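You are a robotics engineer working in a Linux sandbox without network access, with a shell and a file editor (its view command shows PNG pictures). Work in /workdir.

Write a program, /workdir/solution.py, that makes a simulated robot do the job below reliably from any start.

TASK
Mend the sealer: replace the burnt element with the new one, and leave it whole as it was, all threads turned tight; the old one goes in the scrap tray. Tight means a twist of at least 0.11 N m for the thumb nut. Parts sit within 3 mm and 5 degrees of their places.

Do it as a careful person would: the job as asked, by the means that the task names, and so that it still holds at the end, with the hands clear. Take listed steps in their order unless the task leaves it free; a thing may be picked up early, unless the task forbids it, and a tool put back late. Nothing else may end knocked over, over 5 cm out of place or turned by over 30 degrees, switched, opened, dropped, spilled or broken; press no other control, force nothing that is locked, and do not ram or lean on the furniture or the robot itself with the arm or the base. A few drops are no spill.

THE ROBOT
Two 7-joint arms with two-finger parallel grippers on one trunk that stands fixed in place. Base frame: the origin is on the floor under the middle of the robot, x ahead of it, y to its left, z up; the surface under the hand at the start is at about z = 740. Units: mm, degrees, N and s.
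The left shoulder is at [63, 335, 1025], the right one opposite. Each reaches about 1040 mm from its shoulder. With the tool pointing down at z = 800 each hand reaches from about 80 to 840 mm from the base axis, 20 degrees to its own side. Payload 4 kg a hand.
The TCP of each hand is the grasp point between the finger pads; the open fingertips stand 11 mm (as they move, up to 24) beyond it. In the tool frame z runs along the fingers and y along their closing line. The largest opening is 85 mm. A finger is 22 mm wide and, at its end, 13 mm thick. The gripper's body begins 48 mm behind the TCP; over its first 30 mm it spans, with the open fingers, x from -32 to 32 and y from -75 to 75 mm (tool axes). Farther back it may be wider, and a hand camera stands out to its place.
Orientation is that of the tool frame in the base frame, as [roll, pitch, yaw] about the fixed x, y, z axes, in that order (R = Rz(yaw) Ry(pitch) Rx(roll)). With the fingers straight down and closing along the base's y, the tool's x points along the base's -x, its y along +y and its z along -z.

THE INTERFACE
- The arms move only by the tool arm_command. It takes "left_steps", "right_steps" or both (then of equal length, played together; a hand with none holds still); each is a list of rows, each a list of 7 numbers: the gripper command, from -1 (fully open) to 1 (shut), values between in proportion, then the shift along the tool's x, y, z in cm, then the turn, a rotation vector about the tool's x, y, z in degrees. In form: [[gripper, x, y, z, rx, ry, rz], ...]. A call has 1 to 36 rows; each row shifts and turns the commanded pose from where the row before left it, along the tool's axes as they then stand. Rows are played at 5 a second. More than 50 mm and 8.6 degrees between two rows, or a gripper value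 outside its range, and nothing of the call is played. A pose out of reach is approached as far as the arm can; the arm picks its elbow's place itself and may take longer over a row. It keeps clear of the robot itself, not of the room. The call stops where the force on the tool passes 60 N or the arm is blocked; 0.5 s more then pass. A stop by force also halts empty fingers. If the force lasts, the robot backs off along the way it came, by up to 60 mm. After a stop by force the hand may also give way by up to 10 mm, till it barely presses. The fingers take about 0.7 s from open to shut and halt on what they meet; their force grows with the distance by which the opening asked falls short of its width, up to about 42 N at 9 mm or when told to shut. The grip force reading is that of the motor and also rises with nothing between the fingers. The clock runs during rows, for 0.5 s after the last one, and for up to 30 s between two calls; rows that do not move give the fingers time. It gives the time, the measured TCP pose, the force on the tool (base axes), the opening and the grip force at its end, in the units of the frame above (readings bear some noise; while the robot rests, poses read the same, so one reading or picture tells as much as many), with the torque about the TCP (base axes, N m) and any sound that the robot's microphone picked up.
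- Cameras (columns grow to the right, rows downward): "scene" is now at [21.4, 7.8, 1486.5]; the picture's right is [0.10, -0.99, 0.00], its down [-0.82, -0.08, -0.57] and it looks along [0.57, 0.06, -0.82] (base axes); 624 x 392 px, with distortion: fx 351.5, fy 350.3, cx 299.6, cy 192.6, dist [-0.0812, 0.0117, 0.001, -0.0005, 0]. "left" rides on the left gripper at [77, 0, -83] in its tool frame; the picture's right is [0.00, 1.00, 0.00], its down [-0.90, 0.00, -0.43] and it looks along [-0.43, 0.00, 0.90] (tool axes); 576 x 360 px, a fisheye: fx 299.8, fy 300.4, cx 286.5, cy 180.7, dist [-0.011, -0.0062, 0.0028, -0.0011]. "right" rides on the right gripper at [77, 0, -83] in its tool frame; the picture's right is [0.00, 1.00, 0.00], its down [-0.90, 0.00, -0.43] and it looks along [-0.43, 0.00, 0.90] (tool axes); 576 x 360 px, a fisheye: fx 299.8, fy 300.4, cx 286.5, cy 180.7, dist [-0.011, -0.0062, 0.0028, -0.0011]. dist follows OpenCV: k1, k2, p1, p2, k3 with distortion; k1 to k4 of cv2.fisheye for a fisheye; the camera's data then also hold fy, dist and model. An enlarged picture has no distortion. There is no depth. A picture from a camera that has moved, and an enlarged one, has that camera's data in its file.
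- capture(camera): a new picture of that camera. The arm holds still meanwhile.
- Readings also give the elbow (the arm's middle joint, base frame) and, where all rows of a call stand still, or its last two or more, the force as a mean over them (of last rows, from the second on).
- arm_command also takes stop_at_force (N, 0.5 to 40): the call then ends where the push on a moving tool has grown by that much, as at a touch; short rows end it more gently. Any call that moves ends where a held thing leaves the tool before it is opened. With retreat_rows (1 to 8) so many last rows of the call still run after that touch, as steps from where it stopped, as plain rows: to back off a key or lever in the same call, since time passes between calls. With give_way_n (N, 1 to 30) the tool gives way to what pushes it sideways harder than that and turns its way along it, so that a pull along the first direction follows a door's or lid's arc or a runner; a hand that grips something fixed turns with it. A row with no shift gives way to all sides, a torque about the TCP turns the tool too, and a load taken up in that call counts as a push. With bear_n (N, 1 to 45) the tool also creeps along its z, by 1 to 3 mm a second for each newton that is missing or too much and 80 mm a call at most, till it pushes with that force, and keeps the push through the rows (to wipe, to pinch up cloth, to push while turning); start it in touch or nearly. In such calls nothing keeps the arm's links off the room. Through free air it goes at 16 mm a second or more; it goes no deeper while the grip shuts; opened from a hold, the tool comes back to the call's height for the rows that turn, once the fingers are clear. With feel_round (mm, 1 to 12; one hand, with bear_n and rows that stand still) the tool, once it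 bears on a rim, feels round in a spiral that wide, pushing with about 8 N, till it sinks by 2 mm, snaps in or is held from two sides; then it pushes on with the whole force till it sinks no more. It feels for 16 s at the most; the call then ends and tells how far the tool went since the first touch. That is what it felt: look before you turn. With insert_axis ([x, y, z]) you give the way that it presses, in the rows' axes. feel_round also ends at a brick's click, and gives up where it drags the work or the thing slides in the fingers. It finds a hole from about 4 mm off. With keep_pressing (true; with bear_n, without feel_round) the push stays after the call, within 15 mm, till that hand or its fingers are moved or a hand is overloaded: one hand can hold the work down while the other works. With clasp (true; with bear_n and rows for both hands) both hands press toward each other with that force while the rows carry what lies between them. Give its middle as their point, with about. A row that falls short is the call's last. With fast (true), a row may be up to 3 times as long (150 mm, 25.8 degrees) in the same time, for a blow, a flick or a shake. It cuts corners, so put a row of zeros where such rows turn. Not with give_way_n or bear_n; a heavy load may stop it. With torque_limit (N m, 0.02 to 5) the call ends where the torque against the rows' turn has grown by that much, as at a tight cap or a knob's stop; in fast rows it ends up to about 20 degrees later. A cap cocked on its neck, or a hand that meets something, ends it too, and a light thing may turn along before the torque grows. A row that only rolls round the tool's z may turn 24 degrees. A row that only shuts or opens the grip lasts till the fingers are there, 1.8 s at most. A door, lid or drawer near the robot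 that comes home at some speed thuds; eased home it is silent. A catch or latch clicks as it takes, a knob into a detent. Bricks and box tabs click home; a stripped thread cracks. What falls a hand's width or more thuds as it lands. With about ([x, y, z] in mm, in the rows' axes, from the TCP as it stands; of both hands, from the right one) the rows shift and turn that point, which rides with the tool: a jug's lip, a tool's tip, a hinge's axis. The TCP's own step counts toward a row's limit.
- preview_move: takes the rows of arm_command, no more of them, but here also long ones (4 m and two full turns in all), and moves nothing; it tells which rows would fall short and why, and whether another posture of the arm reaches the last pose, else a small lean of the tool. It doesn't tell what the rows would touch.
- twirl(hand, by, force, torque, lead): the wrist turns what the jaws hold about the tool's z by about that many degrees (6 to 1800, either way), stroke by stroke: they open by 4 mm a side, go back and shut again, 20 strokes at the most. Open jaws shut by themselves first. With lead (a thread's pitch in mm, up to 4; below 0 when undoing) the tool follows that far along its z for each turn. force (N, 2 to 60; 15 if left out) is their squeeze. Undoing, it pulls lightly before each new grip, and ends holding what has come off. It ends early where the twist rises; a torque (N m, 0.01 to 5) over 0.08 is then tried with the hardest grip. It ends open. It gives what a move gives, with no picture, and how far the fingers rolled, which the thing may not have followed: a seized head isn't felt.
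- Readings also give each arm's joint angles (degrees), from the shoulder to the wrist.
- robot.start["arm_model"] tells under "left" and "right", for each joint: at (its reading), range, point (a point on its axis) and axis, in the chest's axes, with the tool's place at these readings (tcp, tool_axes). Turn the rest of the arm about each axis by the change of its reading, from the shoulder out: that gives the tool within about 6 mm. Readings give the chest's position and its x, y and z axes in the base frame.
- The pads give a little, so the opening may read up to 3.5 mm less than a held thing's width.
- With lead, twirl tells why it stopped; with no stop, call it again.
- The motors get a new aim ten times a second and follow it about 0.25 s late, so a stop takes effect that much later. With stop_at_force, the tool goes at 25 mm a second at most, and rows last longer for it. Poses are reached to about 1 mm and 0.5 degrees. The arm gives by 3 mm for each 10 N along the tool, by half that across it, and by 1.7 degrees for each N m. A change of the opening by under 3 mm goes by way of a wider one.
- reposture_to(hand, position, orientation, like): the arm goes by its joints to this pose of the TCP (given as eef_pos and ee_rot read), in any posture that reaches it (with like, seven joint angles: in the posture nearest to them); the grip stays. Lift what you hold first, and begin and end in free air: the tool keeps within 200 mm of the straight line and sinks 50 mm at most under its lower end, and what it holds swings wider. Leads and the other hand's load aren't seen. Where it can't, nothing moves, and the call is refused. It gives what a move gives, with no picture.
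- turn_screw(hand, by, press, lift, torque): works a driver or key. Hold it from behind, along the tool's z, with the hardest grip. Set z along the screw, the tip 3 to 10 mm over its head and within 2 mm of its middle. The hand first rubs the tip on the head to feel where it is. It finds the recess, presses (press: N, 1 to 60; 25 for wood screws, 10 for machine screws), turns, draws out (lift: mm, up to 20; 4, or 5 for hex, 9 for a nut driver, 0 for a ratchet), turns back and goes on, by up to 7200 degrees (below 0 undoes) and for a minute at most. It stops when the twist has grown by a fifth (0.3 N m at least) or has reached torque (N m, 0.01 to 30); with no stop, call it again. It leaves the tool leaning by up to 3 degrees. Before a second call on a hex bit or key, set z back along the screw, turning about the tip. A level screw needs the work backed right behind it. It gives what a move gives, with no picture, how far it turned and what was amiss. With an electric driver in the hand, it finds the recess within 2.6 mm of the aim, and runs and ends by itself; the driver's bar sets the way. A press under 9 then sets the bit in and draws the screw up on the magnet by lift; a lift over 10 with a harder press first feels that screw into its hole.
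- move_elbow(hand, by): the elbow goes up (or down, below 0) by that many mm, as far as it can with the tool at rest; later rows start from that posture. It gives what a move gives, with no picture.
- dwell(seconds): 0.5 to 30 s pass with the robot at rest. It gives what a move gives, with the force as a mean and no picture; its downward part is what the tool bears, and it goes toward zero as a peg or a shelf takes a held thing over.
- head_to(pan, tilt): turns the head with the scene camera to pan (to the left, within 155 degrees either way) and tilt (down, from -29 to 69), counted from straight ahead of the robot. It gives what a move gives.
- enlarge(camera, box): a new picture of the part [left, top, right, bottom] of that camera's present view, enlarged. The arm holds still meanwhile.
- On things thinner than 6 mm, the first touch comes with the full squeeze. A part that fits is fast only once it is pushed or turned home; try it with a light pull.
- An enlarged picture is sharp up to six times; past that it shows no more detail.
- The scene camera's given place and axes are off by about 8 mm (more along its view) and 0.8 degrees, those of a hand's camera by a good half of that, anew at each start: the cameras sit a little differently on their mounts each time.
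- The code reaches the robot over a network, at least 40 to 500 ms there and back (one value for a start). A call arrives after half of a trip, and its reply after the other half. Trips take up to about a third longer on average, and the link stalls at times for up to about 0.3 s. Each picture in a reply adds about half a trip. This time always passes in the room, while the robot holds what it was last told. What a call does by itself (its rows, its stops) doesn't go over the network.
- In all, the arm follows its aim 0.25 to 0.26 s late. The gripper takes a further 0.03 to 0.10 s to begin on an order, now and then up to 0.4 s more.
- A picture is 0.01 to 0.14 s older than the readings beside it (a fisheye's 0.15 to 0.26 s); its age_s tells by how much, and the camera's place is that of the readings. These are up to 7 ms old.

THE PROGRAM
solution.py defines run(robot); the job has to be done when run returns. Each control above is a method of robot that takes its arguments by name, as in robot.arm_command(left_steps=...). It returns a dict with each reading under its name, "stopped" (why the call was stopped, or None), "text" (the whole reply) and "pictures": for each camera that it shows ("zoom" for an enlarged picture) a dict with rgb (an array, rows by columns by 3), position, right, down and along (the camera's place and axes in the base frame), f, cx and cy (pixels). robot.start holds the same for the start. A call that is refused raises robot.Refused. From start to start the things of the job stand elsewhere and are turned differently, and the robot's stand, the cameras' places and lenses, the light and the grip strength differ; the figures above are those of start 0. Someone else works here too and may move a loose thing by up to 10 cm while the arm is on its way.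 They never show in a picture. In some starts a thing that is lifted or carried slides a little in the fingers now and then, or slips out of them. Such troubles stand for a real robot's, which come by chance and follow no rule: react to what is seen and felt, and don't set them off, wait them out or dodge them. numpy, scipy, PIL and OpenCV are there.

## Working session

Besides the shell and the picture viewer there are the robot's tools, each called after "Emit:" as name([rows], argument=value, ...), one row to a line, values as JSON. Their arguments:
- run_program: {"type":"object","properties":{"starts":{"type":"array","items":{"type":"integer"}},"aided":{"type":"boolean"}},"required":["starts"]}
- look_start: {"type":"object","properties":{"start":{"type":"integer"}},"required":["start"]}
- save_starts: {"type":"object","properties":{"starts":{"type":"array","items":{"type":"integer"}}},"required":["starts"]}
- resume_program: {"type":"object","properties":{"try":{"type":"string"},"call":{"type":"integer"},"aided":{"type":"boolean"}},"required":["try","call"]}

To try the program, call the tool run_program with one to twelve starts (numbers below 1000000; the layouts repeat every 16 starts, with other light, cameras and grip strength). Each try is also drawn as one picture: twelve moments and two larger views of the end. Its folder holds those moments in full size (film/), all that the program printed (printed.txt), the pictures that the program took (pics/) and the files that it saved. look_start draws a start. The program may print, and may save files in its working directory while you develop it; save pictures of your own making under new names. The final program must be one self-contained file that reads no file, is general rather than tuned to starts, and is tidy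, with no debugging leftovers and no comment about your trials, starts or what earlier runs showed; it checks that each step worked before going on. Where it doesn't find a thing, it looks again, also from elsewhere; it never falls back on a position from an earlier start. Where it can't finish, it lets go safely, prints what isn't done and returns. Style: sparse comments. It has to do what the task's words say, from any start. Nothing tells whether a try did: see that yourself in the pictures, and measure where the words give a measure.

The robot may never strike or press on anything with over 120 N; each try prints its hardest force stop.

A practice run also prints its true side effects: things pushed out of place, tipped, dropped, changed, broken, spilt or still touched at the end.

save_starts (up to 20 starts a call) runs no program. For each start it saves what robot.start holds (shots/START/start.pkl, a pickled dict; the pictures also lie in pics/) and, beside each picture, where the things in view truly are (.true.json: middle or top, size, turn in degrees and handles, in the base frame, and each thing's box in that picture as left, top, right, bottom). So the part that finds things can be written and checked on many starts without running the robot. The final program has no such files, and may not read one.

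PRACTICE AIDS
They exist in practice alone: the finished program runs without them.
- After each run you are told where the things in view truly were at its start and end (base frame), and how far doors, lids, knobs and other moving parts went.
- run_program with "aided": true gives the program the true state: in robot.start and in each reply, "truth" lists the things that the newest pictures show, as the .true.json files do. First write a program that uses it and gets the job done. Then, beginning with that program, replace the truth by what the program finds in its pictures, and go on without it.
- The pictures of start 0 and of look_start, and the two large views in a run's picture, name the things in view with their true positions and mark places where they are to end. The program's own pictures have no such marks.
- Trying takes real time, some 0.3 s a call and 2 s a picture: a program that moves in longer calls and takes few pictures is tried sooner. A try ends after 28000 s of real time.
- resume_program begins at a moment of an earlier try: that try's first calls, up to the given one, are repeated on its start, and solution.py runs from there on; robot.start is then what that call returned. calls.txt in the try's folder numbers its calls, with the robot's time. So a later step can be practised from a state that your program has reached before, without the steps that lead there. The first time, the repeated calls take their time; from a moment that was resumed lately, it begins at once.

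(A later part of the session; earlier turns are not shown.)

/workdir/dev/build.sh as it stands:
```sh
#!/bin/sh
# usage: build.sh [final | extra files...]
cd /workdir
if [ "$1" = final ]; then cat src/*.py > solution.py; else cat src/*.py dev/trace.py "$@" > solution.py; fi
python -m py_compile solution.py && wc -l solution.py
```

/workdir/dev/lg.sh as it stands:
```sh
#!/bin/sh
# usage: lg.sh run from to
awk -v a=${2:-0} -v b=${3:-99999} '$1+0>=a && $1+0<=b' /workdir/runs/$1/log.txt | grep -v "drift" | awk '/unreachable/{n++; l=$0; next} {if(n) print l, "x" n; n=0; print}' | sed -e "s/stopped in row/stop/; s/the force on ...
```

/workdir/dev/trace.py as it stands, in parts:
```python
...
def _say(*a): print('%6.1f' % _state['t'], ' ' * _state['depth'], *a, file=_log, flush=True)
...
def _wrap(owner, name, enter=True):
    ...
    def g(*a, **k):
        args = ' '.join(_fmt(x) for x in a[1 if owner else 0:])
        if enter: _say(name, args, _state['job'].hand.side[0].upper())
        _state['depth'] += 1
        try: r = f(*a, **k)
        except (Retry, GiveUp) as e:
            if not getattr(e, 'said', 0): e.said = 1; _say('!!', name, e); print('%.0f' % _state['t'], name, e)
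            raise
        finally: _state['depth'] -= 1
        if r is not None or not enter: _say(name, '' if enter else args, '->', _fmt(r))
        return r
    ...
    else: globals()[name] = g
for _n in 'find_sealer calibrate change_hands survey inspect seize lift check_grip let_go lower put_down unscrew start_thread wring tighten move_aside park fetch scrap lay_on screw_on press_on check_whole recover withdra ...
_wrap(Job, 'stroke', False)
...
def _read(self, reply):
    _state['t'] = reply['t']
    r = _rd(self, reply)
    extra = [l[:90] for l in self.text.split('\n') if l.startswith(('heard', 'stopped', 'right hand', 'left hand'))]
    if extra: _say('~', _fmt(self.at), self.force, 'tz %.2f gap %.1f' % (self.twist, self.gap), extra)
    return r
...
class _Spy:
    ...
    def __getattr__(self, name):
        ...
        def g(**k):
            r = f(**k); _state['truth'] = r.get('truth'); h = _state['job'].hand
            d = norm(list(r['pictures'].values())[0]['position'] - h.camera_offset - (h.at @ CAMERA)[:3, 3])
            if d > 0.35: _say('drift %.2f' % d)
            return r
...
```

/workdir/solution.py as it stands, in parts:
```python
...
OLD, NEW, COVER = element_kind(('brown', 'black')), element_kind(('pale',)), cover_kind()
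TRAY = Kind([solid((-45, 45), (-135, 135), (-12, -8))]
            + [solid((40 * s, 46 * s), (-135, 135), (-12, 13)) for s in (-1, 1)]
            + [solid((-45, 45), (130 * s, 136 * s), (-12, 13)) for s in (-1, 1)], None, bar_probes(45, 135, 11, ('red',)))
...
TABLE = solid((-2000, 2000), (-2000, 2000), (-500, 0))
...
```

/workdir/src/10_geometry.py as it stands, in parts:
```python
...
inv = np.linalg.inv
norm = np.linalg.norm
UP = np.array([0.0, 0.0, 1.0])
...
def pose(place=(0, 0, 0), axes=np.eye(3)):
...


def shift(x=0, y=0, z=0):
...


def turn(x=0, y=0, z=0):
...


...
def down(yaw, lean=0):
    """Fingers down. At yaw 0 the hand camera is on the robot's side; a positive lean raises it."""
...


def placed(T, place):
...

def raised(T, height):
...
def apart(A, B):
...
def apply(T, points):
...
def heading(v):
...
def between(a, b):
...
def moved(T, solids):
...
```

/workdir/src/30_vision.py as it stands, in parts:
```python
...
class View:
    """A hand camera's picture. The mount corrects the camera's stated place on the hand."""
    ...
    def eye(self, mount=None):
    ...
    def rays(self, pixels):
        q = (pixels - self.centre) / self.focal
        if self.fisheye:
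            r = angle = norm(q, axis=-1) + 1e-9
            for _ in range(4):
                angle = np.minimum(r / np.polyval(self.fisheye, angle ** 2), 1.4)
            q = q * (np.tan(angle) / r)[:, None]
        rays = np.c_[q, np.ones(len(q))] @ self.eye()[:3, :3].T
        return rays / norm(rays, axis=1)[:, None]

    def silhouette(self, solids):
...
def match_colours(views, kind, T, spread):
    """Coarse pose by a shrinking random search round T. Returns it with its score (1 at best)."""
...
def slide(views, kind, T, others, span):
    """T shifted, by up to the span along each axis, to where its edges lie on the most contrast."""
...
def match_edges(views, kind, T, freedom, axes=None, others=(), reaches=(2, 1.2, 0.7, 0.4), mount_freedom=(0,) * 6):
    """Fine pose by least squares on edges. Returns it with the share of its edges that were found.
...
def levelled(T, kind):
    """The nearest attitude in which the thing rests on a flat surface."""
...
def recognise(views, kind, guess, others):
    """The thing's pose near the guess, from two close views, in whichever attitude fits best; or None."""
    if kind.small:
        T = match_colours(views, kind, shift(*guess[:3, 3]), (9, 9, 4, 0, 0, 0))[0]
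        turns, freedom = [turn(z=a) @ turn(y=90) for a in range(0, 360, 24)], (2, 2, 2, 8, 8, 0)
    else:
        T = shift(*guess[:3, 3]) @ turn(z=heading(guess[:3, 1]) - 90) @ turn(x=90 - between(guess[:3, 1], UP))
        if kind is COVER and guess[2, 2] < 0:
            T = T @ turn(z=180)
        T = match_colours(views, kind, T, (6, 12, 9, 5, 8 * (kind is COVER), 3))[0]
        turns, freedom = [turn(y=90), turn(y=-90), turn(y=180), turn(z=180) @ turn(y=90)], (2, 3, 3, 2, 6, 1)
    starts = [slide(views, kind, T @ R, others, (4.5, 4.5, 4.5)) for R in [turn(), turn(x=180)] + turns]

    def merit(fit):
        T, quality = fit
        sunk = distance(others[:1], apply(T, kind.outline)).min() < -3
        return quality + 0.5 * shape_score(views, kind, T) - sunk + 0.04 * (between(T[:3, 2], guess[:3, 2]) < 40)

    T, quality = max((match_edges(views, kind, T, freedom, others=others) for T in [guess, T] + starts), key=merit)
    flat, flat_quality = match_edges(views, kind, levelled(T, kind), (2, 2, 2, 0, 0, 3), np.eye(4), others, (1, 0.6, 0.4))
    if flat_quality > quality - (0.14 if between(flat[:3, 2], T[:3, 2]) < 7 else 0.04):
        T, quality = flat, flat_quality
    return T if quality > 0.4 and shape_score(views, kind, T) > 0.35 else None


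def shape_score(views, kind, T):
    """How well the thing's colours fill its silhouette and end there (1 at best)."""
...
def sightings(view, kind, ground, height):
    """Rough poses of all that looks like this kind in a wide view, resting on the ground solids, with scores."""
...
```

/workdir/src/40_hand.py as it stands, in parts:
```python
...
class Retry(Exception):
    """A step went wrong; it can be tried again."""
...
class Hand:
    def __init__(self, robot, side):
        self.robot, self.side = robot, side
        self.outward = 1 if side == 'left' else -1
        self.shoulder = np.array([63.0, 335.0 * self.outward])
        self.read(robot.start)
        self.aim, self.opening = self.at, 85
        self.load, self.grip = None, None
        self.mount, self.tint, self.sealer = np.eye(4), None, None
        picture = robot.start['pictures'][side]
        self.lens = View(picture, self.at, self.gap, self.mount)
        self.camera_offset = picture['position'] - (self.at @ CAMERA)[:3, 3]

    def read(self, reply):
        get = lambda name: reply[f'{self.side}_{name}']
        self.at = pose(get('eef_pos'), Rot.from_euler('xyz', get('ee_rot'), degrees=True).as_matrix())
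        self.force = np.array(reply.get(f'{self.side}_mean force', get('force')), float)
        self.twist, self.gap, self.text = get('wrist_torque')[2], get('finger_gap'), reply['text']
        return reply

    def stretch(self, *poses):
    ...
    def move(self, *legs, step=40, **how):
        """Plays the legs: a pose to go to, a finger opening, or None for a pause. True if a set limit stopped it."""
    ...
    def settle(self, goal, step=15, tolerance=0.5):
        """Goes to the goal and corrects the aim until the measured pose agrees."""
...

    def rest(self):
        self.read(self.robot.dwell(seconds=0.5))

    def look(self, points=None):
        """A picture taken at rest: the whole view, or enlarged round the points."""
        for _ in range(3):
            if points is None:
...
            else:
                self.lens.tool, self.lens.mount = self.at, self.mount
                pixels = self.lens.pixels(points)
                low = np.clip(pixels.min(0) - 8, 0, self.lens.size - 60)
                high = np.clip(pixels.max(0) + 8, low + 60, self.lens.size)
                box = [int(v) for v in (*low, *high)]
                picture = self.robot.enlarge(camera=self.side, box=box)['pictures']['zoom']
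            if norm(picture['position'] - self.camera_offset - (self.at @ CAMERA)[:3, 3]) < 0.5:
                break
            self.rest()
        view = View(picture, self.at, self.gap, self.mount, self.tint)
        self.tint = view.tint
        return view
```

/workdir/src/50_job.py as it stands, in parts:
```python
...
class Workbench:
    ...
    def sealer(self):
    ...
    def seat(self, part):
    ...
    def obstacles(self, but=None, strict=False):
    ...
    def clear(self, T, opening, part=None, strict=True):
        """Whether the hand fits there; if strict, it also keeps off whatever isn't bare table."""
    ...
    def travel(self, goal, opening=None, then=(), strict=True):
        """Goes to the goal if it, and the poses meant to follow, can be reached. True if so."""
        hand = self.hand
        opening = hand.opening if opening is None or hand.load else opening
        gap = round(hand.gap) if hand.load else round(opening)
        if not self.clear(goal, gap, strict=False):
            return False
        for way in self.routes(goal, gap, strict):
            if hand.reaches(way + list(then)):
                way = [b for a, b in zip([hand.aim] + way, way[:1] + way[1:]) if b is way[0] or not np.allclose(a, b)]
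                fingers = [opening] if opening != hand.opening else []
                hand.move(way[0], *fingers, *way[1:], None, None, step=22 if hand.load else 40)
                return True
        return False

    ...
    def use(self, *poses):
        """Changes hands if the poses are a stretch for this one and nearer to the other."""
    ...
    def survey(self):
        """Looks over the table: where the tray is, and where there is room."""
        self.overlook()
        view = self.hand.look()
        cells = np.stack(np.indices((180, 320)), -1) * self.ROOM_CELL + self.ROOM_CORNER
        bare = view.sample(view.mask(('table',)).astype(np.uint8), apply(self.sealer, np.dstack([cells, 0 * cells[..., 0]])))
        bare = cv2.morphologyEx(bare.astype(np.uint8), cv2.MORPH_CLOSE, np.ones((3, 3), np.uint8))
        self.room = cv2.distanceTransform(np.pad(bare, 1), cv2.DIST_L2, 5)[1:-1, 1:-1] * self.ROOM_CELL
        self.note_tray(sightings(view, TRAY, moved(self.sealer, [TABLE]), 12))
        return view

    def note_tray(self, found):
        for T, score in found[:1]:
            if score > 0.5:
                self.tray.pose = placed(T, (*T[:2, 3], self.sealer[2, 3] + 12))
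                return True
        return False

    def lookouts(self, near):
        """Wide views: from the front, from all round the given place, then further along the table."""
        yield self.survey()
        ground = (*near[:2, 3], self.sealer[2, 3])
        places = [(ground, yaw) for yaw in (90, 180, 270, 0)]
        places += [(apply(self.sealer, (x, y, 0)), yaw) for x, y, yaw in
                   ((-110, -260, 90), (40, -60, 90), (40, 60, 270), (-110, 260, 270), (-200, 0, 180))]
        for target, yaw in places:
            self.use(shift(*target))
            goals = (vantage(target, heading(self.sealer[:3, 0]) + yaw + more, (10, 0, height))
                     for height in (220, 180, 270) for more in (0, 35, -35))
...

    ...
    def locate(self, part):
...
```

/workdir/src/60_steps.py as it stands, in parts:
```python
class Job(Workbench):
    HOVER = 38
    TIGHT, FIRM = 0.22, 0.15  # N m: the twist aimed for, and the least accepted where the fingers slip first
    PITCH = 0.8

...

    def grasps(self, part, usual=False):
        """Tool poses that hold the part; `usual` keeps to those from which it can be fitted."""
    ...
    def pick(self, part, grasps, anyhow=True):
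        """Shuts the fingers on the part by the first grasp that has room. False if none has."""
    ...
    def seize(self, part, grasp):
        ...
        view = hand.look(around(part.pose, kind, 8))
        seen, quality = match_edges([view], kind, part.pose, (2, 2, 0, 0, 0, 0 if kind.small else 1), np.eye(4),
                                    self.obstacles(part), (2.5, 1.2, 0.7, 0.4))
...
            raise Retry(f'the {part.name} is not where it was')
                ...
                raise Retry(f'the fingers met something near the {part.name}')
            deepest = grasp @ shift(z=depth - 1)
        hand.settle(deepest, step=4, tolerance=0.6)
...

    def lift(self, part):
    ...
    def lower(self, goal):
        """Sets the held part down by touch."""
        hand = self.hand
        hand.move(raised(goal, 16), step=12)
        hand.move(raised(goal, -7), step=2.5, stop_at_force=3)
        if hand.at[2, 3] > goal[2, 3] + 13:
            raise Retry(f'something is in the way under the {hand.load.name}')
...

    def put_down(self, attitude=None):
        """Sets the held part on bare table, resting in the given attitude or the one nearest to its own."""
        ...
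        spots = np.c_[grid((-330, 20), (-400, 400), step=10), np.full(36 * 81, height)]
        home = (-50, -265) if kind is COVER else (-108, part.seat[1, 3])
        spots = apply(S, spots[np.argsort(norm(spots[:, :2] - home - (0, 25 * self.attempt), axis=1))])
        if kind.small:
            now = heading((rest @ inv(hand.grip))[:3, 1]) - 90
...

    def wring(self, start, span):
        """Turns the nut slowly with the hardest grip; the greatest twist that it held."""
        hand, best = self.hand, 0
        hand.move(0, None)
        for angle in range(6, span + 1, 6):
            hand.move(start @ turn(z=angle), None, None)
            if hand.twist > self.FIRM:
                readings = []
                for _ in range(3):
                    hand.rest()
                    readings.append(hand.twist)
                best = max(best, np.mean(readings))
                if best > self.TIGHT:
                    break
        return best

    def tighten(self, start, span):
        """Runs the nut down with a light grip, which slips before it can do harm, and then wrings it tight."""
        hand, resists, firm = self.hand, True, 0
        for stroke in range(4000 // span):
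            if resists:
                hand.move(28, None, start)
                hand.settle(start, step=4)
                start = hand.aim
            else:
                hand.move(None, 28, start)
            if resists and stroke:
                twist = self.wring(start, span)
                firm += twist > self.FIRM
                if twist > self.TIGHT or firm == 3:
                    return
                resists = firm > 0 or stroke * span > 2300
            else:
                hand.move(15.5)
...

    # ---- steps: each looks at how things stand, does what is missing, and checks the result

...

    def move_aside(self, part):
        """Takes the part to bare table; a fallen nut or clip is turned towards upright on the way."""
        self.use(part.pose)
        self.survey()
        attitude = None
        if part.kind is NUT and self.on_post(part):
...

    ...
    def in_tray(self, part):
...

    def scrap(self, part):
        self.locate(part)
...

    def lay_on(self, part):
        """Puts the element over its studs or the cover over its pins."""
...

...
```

```bash
cd /workdir; python - <<'E'
def sub(p,*pairs):
    s=open(p).read()
    for a,b in pairs:
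        if isinstance(a,tuple):
            i=s.index(a[0]); j=s.index(a[1],i); s=s[:i]+b+s[j:]
        else:
            assert s.count(a)==1,(p,a,s.count(a)); s=s.replace(a,b)
    open(p,'w').write(s)
open('dev/ed.py','w').write('''def sub(p,*pairs):
    p='/workdir/'+p; s=open(p).read()
    for a,b in pairs:
        if isinstance(a,tuple):
            i=s.index(a[0]); j=s.index(a[1],i) if a[1] else len(s); s=s[:i]+b+s[j:]
        else:
            assert s.count(a)==1,(p,a,s.count(a)); s=s.replace(a,b)
    open(p,'w').write(s)
''')
sub('src/30_vision.py',("shape_score(views, kind, T) > 0.35 else","shape_score(views, kind, T) > (0.35 if kind.small else 0.5) else"))
s=open('src/40_hand.py').read()
s=s[:s.index("    def rest(self):")]+'''    def look(self, points=None):
        """A picture of the whole view, or enlarged round the points."""
        if points is None:
            picture = self.robot.capture(camera=self.side)['pictures'][self.side]
        else:
            self.lens.tool, self.lens.mount = self.at, self.mount
            pixels = self.lens.pixels(points)
            low = np.clip(pixels.min(0) - 8, 0, self.lens.size - 60)
            high = np.clip(pixels.max(0) + 8, low + 60, self.lens.size)
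            picture = self.robot.enlarge(camera=self.side, box=[int(v) for v in (*low, *high)])['pictures']['zoom']
        view = View(picture, self.at, self.gap, self.mount, self.tint)
        self.tint = view.tint
        return view
'''
open('src/40_hand.py','w').write(s)
sub('src/40_hand.py',(("        picture = robot.start['pictures'][side]","\n    def read"),"        self.lens = View(robot.start['pictures'][side], self.at, self.gap, self.mount)\n"))
sub('src/50_job.py',
 ("        self.note_tray(sightings(view, TRAY, moved(self.sealer, [TABLE]), 12))\n","        self.spot_tray(view)\n"),
 (("    def note_tray","    def lookouts"),'''    def spot_tray(self, view):
        for T, score in sightings(view, TRAY, moved(self.sealer, [TABLE]), 12)[:1]:
            if score > 0.5:
                self.tray.pose = placed(T, (*T[:2, 3], self.sealer[2, 3] + 12))
                return True
        return False

    def find_tray(self):
        if not any(self.spot_tray(view) for view in self.lookouts(self.sealer @ shift(x=-150))):
            raise Retry('the scrap tray was not found')

'''),
 ("""        if not self.clear(goal, gap, strict=False):
            return False
""","""        if hand.stretch(goal, *then) > 760 or not self.clear(goal, gap, strict=False):
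            return False
"""))
sub('src/60_steps.py',
 ("    TIGHT, FIRM = 0.22, 0.15  # N m: the twist aimed for, and the least accepted where the fingers slip first\n","    TIGHT = 0.11\n"),
 ("""        seen, quality = match_edges([view], kind, part.pose, (2, 2, 0, 0, 0, 0 if kind.small else 1), np.eye(4),
                                    self.obstacles(part), (2.5, 1.2, 0.7, 0.4))
        if quality < 0.25 or apart(seen, part.pose) > 4 or shape_score([view], kind, seen) < 0.25:""",
 """        others, freedom = self.obstacles(part), (2, 2, 0, 0, 0, 0 if kind.small else 1)
        seen, quality = max((match_edges([view], kind, T, freedom, grasp, others)
                             for T in (part.pose, slide([view], kind, part.pose, others, (4, 4, 0)))), key=lambda fit: fit[1])
        if quality < 0.3 or apart(seen, part.pose) > 5 or shape_score([view], kind, seen) < 0.25:"""),
 ("deepest = grasp @ shift(z=depth - 1)","deepest = grasp @ shift(z=depth - 0.6)"),
 ("""        hand.move(raised(goal, 16), step=12)
        hand.move(raised(goal, -7), step=2.5, stop_at_force=3)
""","""        if not hand.move(raised(goal, 12), step=5, stop_at_force=3):
            hand.move(raised(goal, -7), step=2.5, stop_at_force=3)
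"""),
 ("""        home = (-50, -265) if kind is COVER else (-108, part.seat[1, 3])
        spots = apply(S, spots[np.argsort(norm(spots[:, :2] - home - (0, 25 * self.attempt), axis=1))])
""","""        spots = apply(S, spots)
        spots = spots[norm(spots[:, :2] - hand.shoulder, axis=1) < 660]
        spots = spots[np.argsort(norm(spots - (self.home(part) @ shift(y=25 * self.attempt))[:3, 3], axis=1))]
"""),
 ("    def put_down(self, attitude=None):",'''    def home(self, part):
        """Near where the part is best set down."""
        return self.sealer @ (shift(-50, -265) if part.kind is COVER else shift(-108, part.seat[1, 3]))

    def put_down(self, attitude=None):'''),
 ("""        self.use(part.pose)
        self.survey()
""","""        self.use(part.pose, self.home(part))
        self.survey()
"""),
 (("    def wring(","    # ---- steps"),'''    def wring(self, start, span):
        """Turns the nut slowly with the hardest grip; the greatest twist that it held for three steps on end."""
        hand, twists = self.hand, [0, 0]
        hand.move(0, None)
        for angle in range(6, span + 1, 6):
            hand.move(start @ turn(z=angle), None)
            twists.append(hand.twist)
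            if np.mean(twists[-3:]) > 2.2 * self.TIGHT:
                break
        return np.convolve(twists, np.ones(3) / 3).max()

    def tighten(self, start, span):
        """Runs the nut down with a light grip, which slips before it can do harm, and then wrings it tight.

        The fingers slip at a twist not far over the one asked for, so the margins of several strokes are summed.
        """
        hand, resists, margin = self.hand, False, 0
        for stroke in range(4000 // span):
            hand.move(None, 28, start)
            if resists or not stroke:
                hand.settle(start, step=4)
                start = hand.aim
            if resists:
                margin += max(0, self.wring(start, span) - 1.15 * self.TIGHT)
                if margin > 0.11:
                    return
                resists = margin > 0 or stroke * span > 2300
            else:
                hand.move(15.5)
                resists = hand.move(start @ turn(z=span), torque_limit=0.08) or stroke * span > 2300
        raise Retry('the nut does not come tight')

'''),
 (("    def scrap(self","    def lay_on"),'''    def over_tray(self):
        """Carries the load to the tray, following it if it has been moved. Returns the tool's pose for letting go."""
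        hand, tray = self.hand, self.tray
        for _ in range(3):
            rest = levelled(hand.at @ hand.grip, OLD)
            skew = (heading(tray.pose[:3, 1]) - heading(rest[:3, 1]) + 90) % 180 - 90
            goals = [placed(turn(z=skew + a) @ rest, tray.pose[:3, 3] - 6 * UP) @ inv(hand.grip) for a in (0, 180)]
            goal = next((T for T in goals if self.travel(raised(T @ shift(x=40), 80), then=[T])), None)
            if goal is None:
                break
            view = hand.look()
            view.hidden |= view.silhouette(moved(hand.at @ hand.grip, OLD.solids))
            T, score = match_colours([view], TRAY, tray.pose, (40, 40, 0, 0, 0, 8))
            if score < 0.2 or (apart(T, tray.pose) < 12 and between(T[:3, 1], tray.pose[:3, 1]) < 8):
                return goal
            tray.pose = T
        raise Retry('no way to the scrap tray')

    def scrap(self, part):
        self.locate(part)
        self.find_tray()
        if self.in_tray(part):
            return
        self.use(part.pose, self.tray.pose)
        if not self.pick(part, self.grasps(part)):
            raise Retry(f'no way to take hold of the {part.name}')
        self.lift(part)
        goal = self.over_tray()
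        self.hand.move(raised(goal, 55), step=15)
        self.lower(goal)
        self.find_tray()
        self.locate(part)
        if not self.in_tray(part):
            raise Retry(f'the {part.name} is not in the tray')

'''))
sub('dev/trace.py',(("            r = f(**k); _state['truth']","            return r"),"            r = f(**k); _state['truth'] = r.get('truth')\n"),
  ("fetch scrap","fetch over_tray scrap"),
  ("        if r is not None or not enter: _say","        if name == 'wring': _say(_state['tz'][-16:])\n        if (r is not None and name != 'survey') or not enter: _say"),
  ("    extra = [l[:90]","    _state.setdefault('tz', []).append(int(round(self.twist * 100)))\n    extra = [l[:90]"))
E
dev/build.sh
```

```text
1522 solution.py
```

Emit:
run_program(starts=[0,1,2,3,4,6,7,8,9,10], aided=true)

```text
start 0: the program ran to its end; ended at 522 s after 379 calls; force stops 0; side effects: none; picture: runs/013_start0/film.png
truly, at the start (base frame, mm): new element middle [385.0, 175.0, 756.0], turned -90.0 degrees; element cover middle [572.0, -10.0, 805.0], turned -90.0 degrees; thumb nut middle [584.0, 94.0, 818.0], turned -90.0 degrees; cover clip middle [559.0, 40.0, 810.0], turned -90.0 degrees; thumb nut middle [584.0, -114.0, 818.0], turned -90.0 degrees; cover clip middle [559.0, -60.0, 810.0], turned -90.0 degrees; burnt element middle [584.0, -10.0, 808.0], turned -90.0 degrees; scrap tray top [385.0, -155.0, 744.0], turned -90.0 degrees; scrap tray middle [385.0, -155.0, 752.0], turned -90.0 degrees
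truly, at the end (base frame, mm): new element middle [385.0, 175.0, 756.0], turned -90.0 degrees; element cover middle [572.0, -10.0, 805.0], turned -90.0 degrees; thumb nut middle [584.0, 94.0, 818.0], turned -90.0 degrees; cover clip middle [474.0, 39.0, 749.0], turned -90.0 degrees; thumb nut middle [584.0, -114.0, 818.0], turned -90.0 degrees; cover clip middle [435.0, 41.0, 749.0], turned -112.0 degrees; burnt element middle [584.0, -10.0, 808.0], turned -90.0 degrees; scrap tray top [385.0, -155.0, 744.0], turned -90.0 degrees; scrap tray middle [385.0, -155.0, 752.0], turned -90.0 degrees; hardboard flange middle [425.0, 490.0, 761.0], turned -90.0 degrees
185 put_down the cover clip slipped out
428 park the cover clip does not stand on the table
435 survey no way to a view of the table
445 survey no way to a view of the table
456 survey no way to a view of the table
466 survey no way to a view of the table
476 survey no way to a view of the table
485 survey no way to a view of the table
495 survey no way to a view of the table
504 survey no way to a view of the table
Stopped: no way to a view of the table. Not done: take off the cover; take off a nut; take off a nut; put the burnt element in the tray; lay in the new element; tighten a nut; tighten a nut; put on the cover; press on a clip; press on a clip; check the sealer.
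The hand could not be drawn back: no way to a view of the table

start 1: the program ran to its end; ended at 1582 s after 694 calls; force stops 0; side effects: none; picture: runs/013_start1/film.png
truly, at the start (base frame, mm): new element middle [285.0, 125.0, 756.0], turned -90.0 degrees; element cover middle [472.0, -60.0, 805.0], turned -90.0 degrees; thumb nut middle [484.0, 44.0, 818.0], turned -90.0 degrees; cover clip middle [459.0, -10.0, 810.0], turned -90.0 degrees; thumb nut middle [484.0, -164.0, 818.0], turned -90.0 degrees; cover clip middle [459.0, -110.0, 810.0], turned -90.0 degrees; burnt element middle [484.0, -60.0, 808.0], turned -90.0 degrees; scrap tray top [285.0, -205.0, 744.0], turned -90.0 degrees; scrap tray middle [285.0, -205.0, 752.0], turned -90.0 degrees; leaflet middle [674.0, -72.0, 873.0], turned -99.0 degrees
truly, at the end (base frame, mm): new element middle [484.0, -60.0, 808.0], turned -90.0 degrees; element cover middle [473.0, -61.0, 805.0], turned -90.0 degrees; thumb nut middle [484.0, 44.0, 818.0], turned 102.0 degrees; cover clip middle [459.0, -10.0, 810.0], turned -90.0 degrees; thumb nut middle [484.0, -164.0, 818.0], turned 57.0 degrees; cover clip middle [459.0, -110.0, 810.0], turned -90.0 degrees; burnt element middle [287.0, -207.0, 746.0], turned -90.0 degrees; scrap tray top [285.0, -205.0, 744.0], turned -90.0 degrees; hardboard flange middle [325.0, 440.0, 761.0], turned -90.0 degrees; chopstick bundle middle [374.0, -458.0, 752.0], turned -89.0 degrees; chopstick bundle middle [383.0, -514.0, 752.0], turned -91.0 degrees; chopstick bundle middle [374.0, -574.0, 752.0], turned -90.0 degrees; chopstick bundle middle [385.0, -628.0, 752.0], turned -91.0 degrees
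892 start_thread the nut does not catch the thread
The sealer is mended.

start 2: the program ran to its end; ended at 1337 s after 645 calls; force stops 0; side effects: none; picture: runs/013_start2/film.png
truly, at the start (base frame, mm): new element middle [285.0, 125.0, 756.0], turned -90.0 degrees; element cover middle [472.0, -60.0, 805.0], turned -90.0 degrees; thumb nut middle [484.0, 44.0, 818.0], turned -90.0 degrees; cover clip middle [459.0, -10.0, 810.0], turned -90.0 degrees; thumb nut middle [484.0, -164.0, 818.0], turned -90.0 degrees; cover clip middle [459.0, -110.0, 810.0], turned -90.0 degrees; burnt element middle [484.0, -60.0, 808.0], turned -90.0 degrees; scrap tray top [285.0, -205.0, 744.0], turned -90.0 degrees; scrap tray middle [285.0, -205.0, 752.0], turned -90.0 degrees
truly, at the end (base frame, mm): new element middle [484.0, -61.0, 808.0], turned -90.0 degrees; element cover middle [473.0, -61.0, 805.0], turned -90.0 degrees; thumb nut middle [484.0, 44.0, 818.0], turned -106.0 degrees; cover clip middle [459.0, -10.0, 810.0], turned -90.0 degrees; thumb nut middle [484.0, -164.0, 818.0], turned -112.0 degrees; cover clip middle [459.0, -110.0, 810.0], turned -90.0 degrees; burnt element middle [282.0, -208.0, 746.0], turned -90.0 degrees; scrap tray top [285.0, -205.0, 744.0], turned -90.0 degrees; hardboard flange middle [325.0, 440.0, 761.0], turned -90.0 degrees; chopstick bundle middle [374.0, -458.0, 752.0], turned -89.0 degrees; chopstick bundle middle [383.0, -514.0, 752.0], turned -91.0 degrees; chopstick bundle middle [374.0, -574.0, 752.0], turned -90.0 degrees; chopstick bundle middle [385.0, -628.0, 752.0], turned -91.0 degrees
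The sealer is mended.

start 3: the program ran to its end; ended at 1475 s after 705 calls; force stops 0; side effects: none; picture: runs/013_start3/film.png
truly, at the start (base frame, mm): new element middle [435.0, 225.0, 756.0], turned -90.0 degrees; element cover middle [622.0, 40.0, 805.0], turned -90.0 degrees; thumb nut middle [634.0, 144.0, 818.0], turned -90.0 degrees; cover clip middle [609.0, 90.0, 810.0], turned -90.0 degrees; thumb nut middle [634.0, -64.0, 818.0], turned -90.0 degrees; cover clip middle [609.0, -10.0, 810.0], turned -90.0 degrees; burnt element middle [634.0, 40.0, 808.0], turned -90.0 degrees; scrap tray top [435.0, -105.0, 744.0], turned -90.0 degrees; scrap tray middle [435.0, -105.0, 752.0], turned -90.0 degrees
truly, at the end (base frame, mm): new element middle [635.0, 40.0, 808.0], turned -90.0 degrees; element cover middle [623.0, 39.0, 805.0], turned -90.0 degrees; thumb nut middle [634.0, 144.0, 818.0], turned 56.0 degrees; cover clip middle [609.0, 90.0, 810.0], turned -90.0 degrees; thumb nut middle [634.0, -64.0, 818.0], turned 73.0 degrees; cover clip middle [609.0, -10.0, 810.0], turned -90.0 degrees; burnt element middle [433.0, -105.0, 746.0], turned -90.0 degrees; scrap tray top [435.0, -105.0, 744.0], turned -90.0 degrees
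752 seize the thumb nut is not where it was
The sealer is mended.

start 4: the program ran to its end; ended at 372 s after 797 calls; force stops 0; side effects: none; picture: runs/013_start4/film.png
truly, at the start (base frame, mm): new element middle [435.0, 75.0, 756.0], turned -90.0 degrees; element cover middle [622.0, -110.0, 805.0], turned -90.0 degrees; thumb nut middle [634.0, -6.0, 818.0], turned -90.0 degrees; cover clip middle [609.0, -60.0, 810.0], turned -90.0 degrees; thumb nut middle [634.0, -214.0, 818.0], turned -90.0 degrees; cover clip middle [609.0, -160.0, 810.0], turned -90.0 degrees; burnt element middle [634.0, -110.0, 808.0], turned -90.0 degrees; scrap tray top [435.0, -255.0, 744.0], turned -90.0 degrees
truly, at the end (base frame, mm): new element middle [435.0, 75.0, 756.0], turned -90.0 degrees; element cover middle [622.0, -110.0, 805.0], turned -90.0 degrees; thumb nut middle [634.0, -6.0, 818.0], turned -90.0 degrees; cover clip middle [609.0, -60.0, 810.0], turned -90.0 degrees; thumb nut middle [634.0, -214.0, 818.0], turned -90.0 degrees; cover clip middle [609.0, -160.0, 810.0], turned -90.0 degrees; burnt element middle [634.0, -110.0, 808.0], turned -90.0 degrees; scrap tray top [435.0, -255.0, 744.0], turned -90.0 degrees
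80 calibrate a pose was out of reach
119 calibrate too few good views of the sealer
160 calibrate too few good views of the sealer
202 calibrate too few good views of the sealer
242 calibrate too few good views of the sealer
283 calibrate too few good views of the sealer
322 calibrate too few good views of the sealer
363 calibrate too few good views of the sealer
Stopped: too few good views of the sealer. Not done: find the sealer and the new element; take off a clip; take off a clip; take off the cover; take off a nut; take off a nut; put the burnt element in the tray; lay in the new element; tighten a nut; tighten a nut; put on the cover; press on a clip; press on a clip; check the sealer.

start 6: the program ran to its end; ended at 1390 s after 643 calls; force stops 0; side effects: none; picture: runs/013_start6/film.png
truly, at the start (base frame, mm): new element middle [335.0, 225.0, 756.0], turned -90.0 degrees; element cover middle [522.0, 40.0, 805.0], turned -90.0 degrees; thumb nut middle [534.0, 144.0, 818.0], turned -90.0 degrees; cover clip middle [509.0, 90.0, 810.0], turned -90.0 degrees; thumb nut middle [534.0, -64.0, 818.0], turned -90.0 degrees; cover clip middle [509.0, -10.0, 810.0], turned -90.0 degrees; burnt element middle [534.0, 40.0, 808.0], turned -90.0 degrees; scrap tray top [335.0, -105.0, 744.0], turned -90.0 degrees; scrap tray middle [335.0, -105.0, 752.0], turned -90.0 degrees; chopstick bundle middle [424.0, -358.0, 752.0], turned -89.0 degrees; leaflet middle [776.0, -7.0, 873.0], turned -102.0 degrees
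truly, at the end (base frame, mm): new element middle [534.0, 40.0, 808.0], turned -90.0 degrees; element cover middle [521.0, 39.0, 805.0], turned -90.0 degrees; thumb nut middle [534.0, 144.0, 818.0], turned -111.0 degrees; cover clip middle [509.0, 90.0, 810.0], turned -90.0 degrees; thumb nut middle [534.0, -64.0, 818.0], turned 119.0 degrees; cover clip middle [509.0, -10.0, 810.0], turned -90.0 degrees; burnt element middle [335.0, -107.0, 746.0], turned -90.0 degrees; scrap tray top [335.0, -105.0, 744.0], turned -90.0 degrees; hardboard flange middle [375.0, 540.0, 761.0], turned -90.0 degrees; clear pack middle [385.0, -700.0, 818.0], turned -90.0 degrees; chopstick bundle middle [424.0, -474.0, 752.0], turned -90.0 degrees
The sealer is mended.

start 7: the program ran to its end; ended at 1379 s after 638 calls; force stops 0; side effects: none; picture: runs/013_start7/film.png
truly, at the start (base frame, mm): new element middle [435.0, 125.0, 756.0], turned -90.0 degrees; element cover middle [622.0, -60.0, 805.0], turned -90.0 degrees; thumb nut middle [634.0, 44.0, 818.0], turned -90.0 degrees; cover clip middle [609.0, -10.0, 810.0], turned -90.0 degrees; thumb nut middle [634.0, -164.0, 818.0], turned -90.0 degrees; cover clip middle [609.0, -110.0, 810.0], turned -90.0 degrees; burnt element middle [634.0, -60.0, 808.0], turned -90.0 degrees; scrap tray top [435.0, -205.0, 744.0], turned -90.0 degrees
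truly, at the end (base frame, mm): new element middle [634.0, -61.0, 808.0], turned -90.0 degrees; element cover middle [623.0, -61.0, 805.0], turned -90.0 degrees; thumb nut middle [634.0, 44.0, 818.0], turned 72.0 degrees; cover clip middle [609.0, -10.0, 810.0], turned -90.0 degrees; thumb nut middle [634.0, -164.0, 818.0], turned 70.0 degrees; cover clip middle [609.0, -110.0, 810.0], turned -90.0 degrees; burnt element middle [435.0, -207.0, 746.0], turned -89.0 degrees; scrap tray top [435.0, -205.0, 744.0], turned -90.0 degrees
The sealer is mended.

start 8: the program ran to its end; ended at 1402 s after 663 calls; force stops 0; side effects: none; picture: runs/013_start8/film.png
truly, at the start (base frame, mm): new element middle [335.0, 125.0, 756.0], turned -90.0 degrees; element cover middle [522.0, -60.0, 805.0], turned -90.0 degrees; thumb nut middle [534.0, 44.0, 818.0], turned -90.0 degrees; cover clip middle [509.0, -10.0, 810.0], turned -90.0 degrees; thumb nut middle [534.0, -164.0, 818.0], turned -90.0 degrees; cover clip middle [509.0, -110.0, 810.0], turned -90.0 degrees; burnt element middle [534.0, -60.0, 808.0], turned -90.0 degrees; scrap tray top [335.0, -205.0, 744.0], turned -90.0 degrees; scrap tray middle [335.0, -205.0, 752.0], turned -90.0 degrees
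truly, at the end (base frame, mm): new element middle [534.0, -61.0, 808.0], turned -90.0 degrees; element cover middle [523.0, -61.0, 805.0], turned -90.0 degrees; thumb nut middle [534.0, 44.0, 818.0], turned -97.0 degrees; cover clip middle [509.0, -10.0, 810.0], turned -90.0 degrees; thumb nut middle [534.0, -164.0, 818.0], turned -116.0 degrees; cover clip middle [509.0, -110.0, 810.0], turned -90.0 degrees; burnt element middle [333.0, -207.0, 746.0], turned -91.0 degrees; scrap tray top [335.0, -205.0, 744.0], turned -90.0 degrees; hardboard flange middle [375.0, 440.0, 761.0], turned -90.0 degrees; chopstick bundle middle [424.0, -458.0, 752.0], turned -89.0 degrees; chopstick bundle middle [433.0, -514.0, 752.0], turned -91.0 degrees
The sealer is mended.

start 9: the program ran to its end; ended at 1363 s after 628 calls; force stops 0; side effects: none; picture: runs/013_start9/film.png
truly, at the start (base frame, mm): new element middle [285.0, 125.0, 756.0], turned -90.0 degrees; element cover middle [472.0, -60.0, 805.0], turned -90.0 degrees; thumb nut middle [484.0, 44.0, 818.0], turned -90.0 degrees; cover clip middle [459.0, -10.0, 810.0], turned -90.0 degrees; thumb nut middle [484.0, -164.0, 818.0], turned -90.0 degrees; cover clip middle [459.0, -110.0, 810.0], turned -90.0 degrees; burnt element middle [484.0, -60.0, 808.0], turned -90.0 degrees; scrap tray top [285.0, -205.0, 744.0], turned -90.0 degrees; scrap tray middle [285.0, -205.0, 752.0], turned -90.0 degrees
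truly, at the end (base frame, mm): new element middle [484.0, -61.0, 808.0], turned -90.0 degrees; element cover middle [473.0, -61.0, 805.0], turned -90.0 degrees; thumb nut middle [484.0, 44.0, 818.0], turned -61.0 degrees; cover clip middle [459.0, -10.0, 810.0], turned -90.0 degrees; thumb nut middle [484.0, -164.0, 818.0], turned -128.0 degrees; cover clip middle [459.0, -110.0, 810.0], turned -90.0 degrees; burnt element middle [283.0, -208.0, 746.0], turned -91.0 degrees; scrap tray top [285.0, -205.0, 744.0], turned -90.0 degrees; hardboard flange middle [325.0, 440.0, 761.0], turned -90.0 degrees; chopstick bundle middle [374.0, -458.0, 752.0], turned -89.0 degrees; chopstick bundle middle [383.0, -514.0, 752.0], turned -91.0 degrees; chopstick bundle middle [374.0, -574.0, 752.0], turned -90.0 degrees; chopstick bundle middle [385.0, -628.0, 752.0], turned -91.0 degrees
The sealer is mended.

start 10: the program ran to its end; ended at 1365 s after 627 calls; force stops 0; side effects: none; picture: runs/013_start10/film.png
truly, at the start (base frame, mm): new element middle [335.0, 175.0, 756.0], turned -90.0 degrees; element cover middle [522.0, -10.0, 805.0], turned -90.0 degrees; thumb nut middle [534.0, 94.0, 818.0], turned -90.0 degrees; cover clip middle [509.0, 40.0, 810.0], turned -90.0 degrees; thumb nut middle [534.0, -114.0, 818.0], turned -90.0 degrees; cover clip middle [509.0, -60.0, 810.0], turned -90.0 degrees; burnt element middle [534.0, -10.0, 808.0], turned -90.0 degrees; scrap tray top [335.0, -155.0, 744.0], turned -90.0 degrees; scrap tray middle [335.0, -155.0, 752.0], turned -90.0 degrees
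truly, at the end (base frame, mm): new element middle [535.0, -9.0, 808.0], turned -90.0 degrees; element cover middle [523.0, -11.0, 805.0], turned -90.0 degrees; thumb nut middle [534.0, 94.0, 818.0], turned -119.0 degrees; cover clip middle [509.0, 40.0, 810.0], turned -90.0 degrees; thumb nut middle [534.0, -114.0, 818.0], turned 70.0 degrees; cover clip middle [509.0, -60.0, 810.0], turned -90.0 degrees; burnt element middle [334.0, -156.0, 746.0], turned -90.0 degrees; scrap tray top [335.0, -155.0, 744.0], turned -90.0 degrees; hardboard flange middle [375.0, 490.0, 761.0], turned -90.0 degrees; chopstick bundle middle [424.0, -524.0, 752.0], turned -90.0 degrees; chopstick bundle middle [433.0, -464.0, 752.0], turned -91.0 degrees
The sealer is mended.
```

```bash
cd /workdir; dev/lg.sh 013_start0 170 446; echo ======; dev/lg.sh 013_start4 0 120
```

```text
 170.9 seize clip-50 <-25.0 -50.1 88.7 y0.0 z180.0@0> R
 170.9 fit (<-24.6 -50.4 70.0 y0.1 z0.0@0> 0.67) 
 170.9 fit (<-24.6 -50.4 70.0 y0.1 z0.0@0> 0.65) 
 180.2 lift clip-50 R
 182.1 ~ <-23.1 -49.8 111.5 y0.0 z179.7@-45> [0.1 0.4 0.7] tz 0.01 gap 15.6 ['heard: pop']
 182.1 put_down None R
 185.4 ~ <-107.6 -49.3 62.6 y0.0 z179.4@-90> [ 0.3 0.1 -0.5] tz -0.01 gap 0.0 ['stop 10 : the held thing left the tool; the commanded pose is now th']
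 185.4 !! put_down the cover clip slipped out
 185.4 recover R
 186.7 park clip-50 R
 186.7 survey R
 190.8 inspect clip-50 <-129.0 -46.5 8.0 y14.7 z0.0@0> R
 205.3 v24 best (<-127.9 -46.8 8.0 y-75.1 z85.9@-75> 0.54) flat 0.50 other 0.44 true clip [0.4 0.6 0.4] tilt 89
 205.3 inspect -> <-128.0 -46.5 7.9 y-76.0 z90.0@-76>
 205.3 move_aside clip-50 R
 205.3 survey R
 223.2 seize clip-50 <-128.0 -46.5 26.6 y14.0 z180.0@0> R
 223.2 fit (<-126.8 -46.1 7.9 y-76.0 z90.0@-76> 0.47) 
 223.2 fit (<-126.8 -46.1 7.9 y-76.0 z90.0@-76> 0.46) 
 235.5 lift clip-50 R
 237.6 put_down None R
 245.9 lower <-130.1 90.1 27.0 y-90.0 z179.7@0> R
 249.8 ~ <-129.6 91.0 26.9 y-89.7 z179.6@0> [-0.6 0.8 0.4] tz -0.01 gap 18.6 ['stop 8 : force
 249.8 let_go R
 252.2 inspect clip-50 <-129.4 90.9 7.8 y-179.6 z90.1@-180> R
 258.9 v28 best (<-128.9 92.0 7.7 y0.7 z89.1@1> 0.75) flat 0.72 other 0.48 true clip [-0.6 -0.1 0.6] tilt 89
 258.9 inspect -> <-129.0 92.0 7.7 y0.6 z90.0@1>
 258.9 move_aside clip-50 R
 258.9 survey R
 272.8 seize clip-50 <-129.0 92.0 26.4 y-29.4 z180.0@0> R
 272.8 fit (<-128.9 91.5 7.7 y0.6 z90.0@1> 0.74) 
 272.8 fit (<-128.9 91.5 7.7 y0.6 z90.0@1> 0.74) 
 284.2 lift clip-50 R
 286.1 put_down None R
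 298.3 lower <-180.0 30.4 27.5 y90.0 z179.9@180> R
 302.2 ~ <-179.4 30.7 27.4 y-269.9 z179.8@-153> [-0.3 0.3 -0.1] tz -0.03 gap 15.5 ['stop 7 : force
 302.2 let_go R
 304.4 inspect clip-50 <-179.5 30.3 7.9 y-239.8 z90.0@120> R
 311.1 v32 best (<-180.4 25.3 8.2 y88.1 z88.6@88> 0.83) flat 0.74 other 0.48 true clip [-0.1 -0.5 0.2] tilt 89
 311.1 inspect -> <-180.4 25.2 8.3 y88.1 z90.0@88>
 311.1 move_aside clip-50 R
 311.1 survey R
 334.9 seize clip-50 <-180.4 25.2 27.0 y88.1 z180.0@0> R
 334.9 fit (<-179.7 25.8 8.3 y88.1 z90.0@88> 0.66) 
 334.9 fit (<-179.7 25.8 8.3 y88.1 z90.0@88> 0.66) 
 349.5 lift clip-50 R
 351.5 put_down None R
 359.4 lower <-110.5 100.1 26.5 y-180.0 z179.8@-90> R
 363.3 ~ <-110.4 100.9 26.3 y-180.2 z179.8@-154> [-0.7 -0.5 0.3] tz -0.03 gap 15.6 ['stop 7 : force
 363.3 let_go R
 365.6 inspect clip-50 <-110.0 100.8 7.8 y-180.0 z89.8@180> R
 375.5 v36 best (<-108.7 101.0 8.8 y-180.2 z88.7@180> 0.75) flat 0.72 other 0.48 true clip [ 0.1 -0.1 -0.4] tilt 89
 375.5 inspect -> <-108.7 101.0 8.8 y-180.2 z90.0@180>
 375.5 move_aside clip-50 R
 375.5 survey R
 389.8 seize clip-50 <-123.9 101.0 28.5 y-0.2 z145.0@-0> R
 389.8 fit (<-108.7 100.9 8.8 y-180.2 z90.0@180> 0.66) 
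 389.8 fit (<-109.0 100.9 8.9 y-180.2 z90.0@180> 0.64) 
 404.5 lift clip-50 R
 406.4 put_down <-143.7 100.3 12.0 y-180.2 z0.2@90> R
 414.1 lower <-150.0 30.9 24.9 y-90.0 z125.2@90> R
 418.1 ~ <-149.0 31.7 24.9 y-90.1 z125.5@90> [-0.3 -0.2 0.5] tz -0.01 gap 15.3 ['stop 7 : force
 418.1 let_go R
 420.2 inspect clip-50 <-149.0 50.8 8.9 y89.8 z0.3@72> R
 428.0 v40 best (<-149.4 51.5 9.3 y0.0 z0.5@164> 0.66) flat 0.67 other 0.29 true clip [-0.1 -0.7 0. ] tilt 0
 428.0 inspect -> <-149.4 51.6 9.3 y89.4 z0.0@-25>
 428.0 !! park the cover clip does not stand on the table
 428.0 recover R
 434.8 park clip-50 R
 434.8 park cover R
 434.8 move_aside cover R
 434.8 survey R
 434.8 unreachable <-205.0 -10.0 240.0 y-30.0 z180.0@0> x18
 434.8 !! survey no way to a view of the table
 434.8 recover R
 445.1 park cover R
 445.1 move_aside cover R
 445.1 survey R
 445.1 unreachable <-205.0 -10.0 240.0 y-30.0 z180.0@0> x18
 445.1 !! survey no way to a view of the table
 445.1 recover R
======
 0.0 find_sealer R
 6.9 calibrate R
 16.3 fit (<5.4 1.9 -4.5 y0.3 z0.3@-166> 0.63) 
 26.7 fit (<12.0 10.2 -3.9 y0.2 z0.7@-120> 0.63) 
 31.5 fit (<4.6 15.1 -5.0 y0.3 z0.4@-151> 0.62) 
 36.3 fit (<-1.6 7.3 -4.5 y0.3 z0.5@85> 0.68) 
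 41.2 fit (<6.6 1.5 -4.4 y0.2 z0.7@175> 0.64) 
 41.2 fit (<5.1 8.5 -5.9 y0.5 z0.0@0> 0.59) [-2.1 6.1 0.3 -0. 0.7 -0.3]
 41.2 change_hands R
 56.5 calibrate L
 56.5 unreachable <-12.0 5.0 175.0 y-90.0 z180.0@0> x44
 80.1 ~ <-18.1 3.8 175.6 y-89.9 z179.6@-34> [-0.3 0.1 0. ] tz 0.01 gap 85.0 ['left hand out of reach, approached as far as the arm can: row 22 (row 22: joint 4 at its e']
 80.1 !! calibrate a pose was out of reach
 80.1 recover L
 81.3 ~ <-19.4 6.3 189.3 y-89.9 z179.4@-45> [-1. 0. 0.6] tz -0.02 gap 85.0 ['left hand out of reach, approached as far as the arm can: row 3 (row 3: joint 4 at its end']
 82.6 ~ <-21.2 7.2 201.4 y-89.9 z179.1@-41> [ 0. -0.3 0.2] tz 0.02 gap 85.0 ['left hand out of reach, approached as far as the arm can: row 3 (row 3: joint 4 at its end']
 83.9 ~ <-22.8 8.2 213.6 y-89.9 z178.6@-30> [ 0.7 -0.9 -0.6] tz -0.02 gap 85.0 ['left hand out of reach, approached as far as the arm can: row 3 (row 3: joint 4 at its en
 83.9 calibrate L
 83.9 unreachable <-9.5 4.3 183.0 y-120.0 z180.0@0> x60
 102.7 fit (<5.1 6.6 2.3 y0.7 z0.7@167> 0.63) 
 102.7 unreachable <-14.5 -4.3 183.0 y60.0 z180.0@0> x36
 118.6 fit (<1.5 10.1 1.3 y0.8 z0.3@-141> 0.64) 
 118.6 !! calibrate too few good views of the sealer
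 118.6 recover L
```

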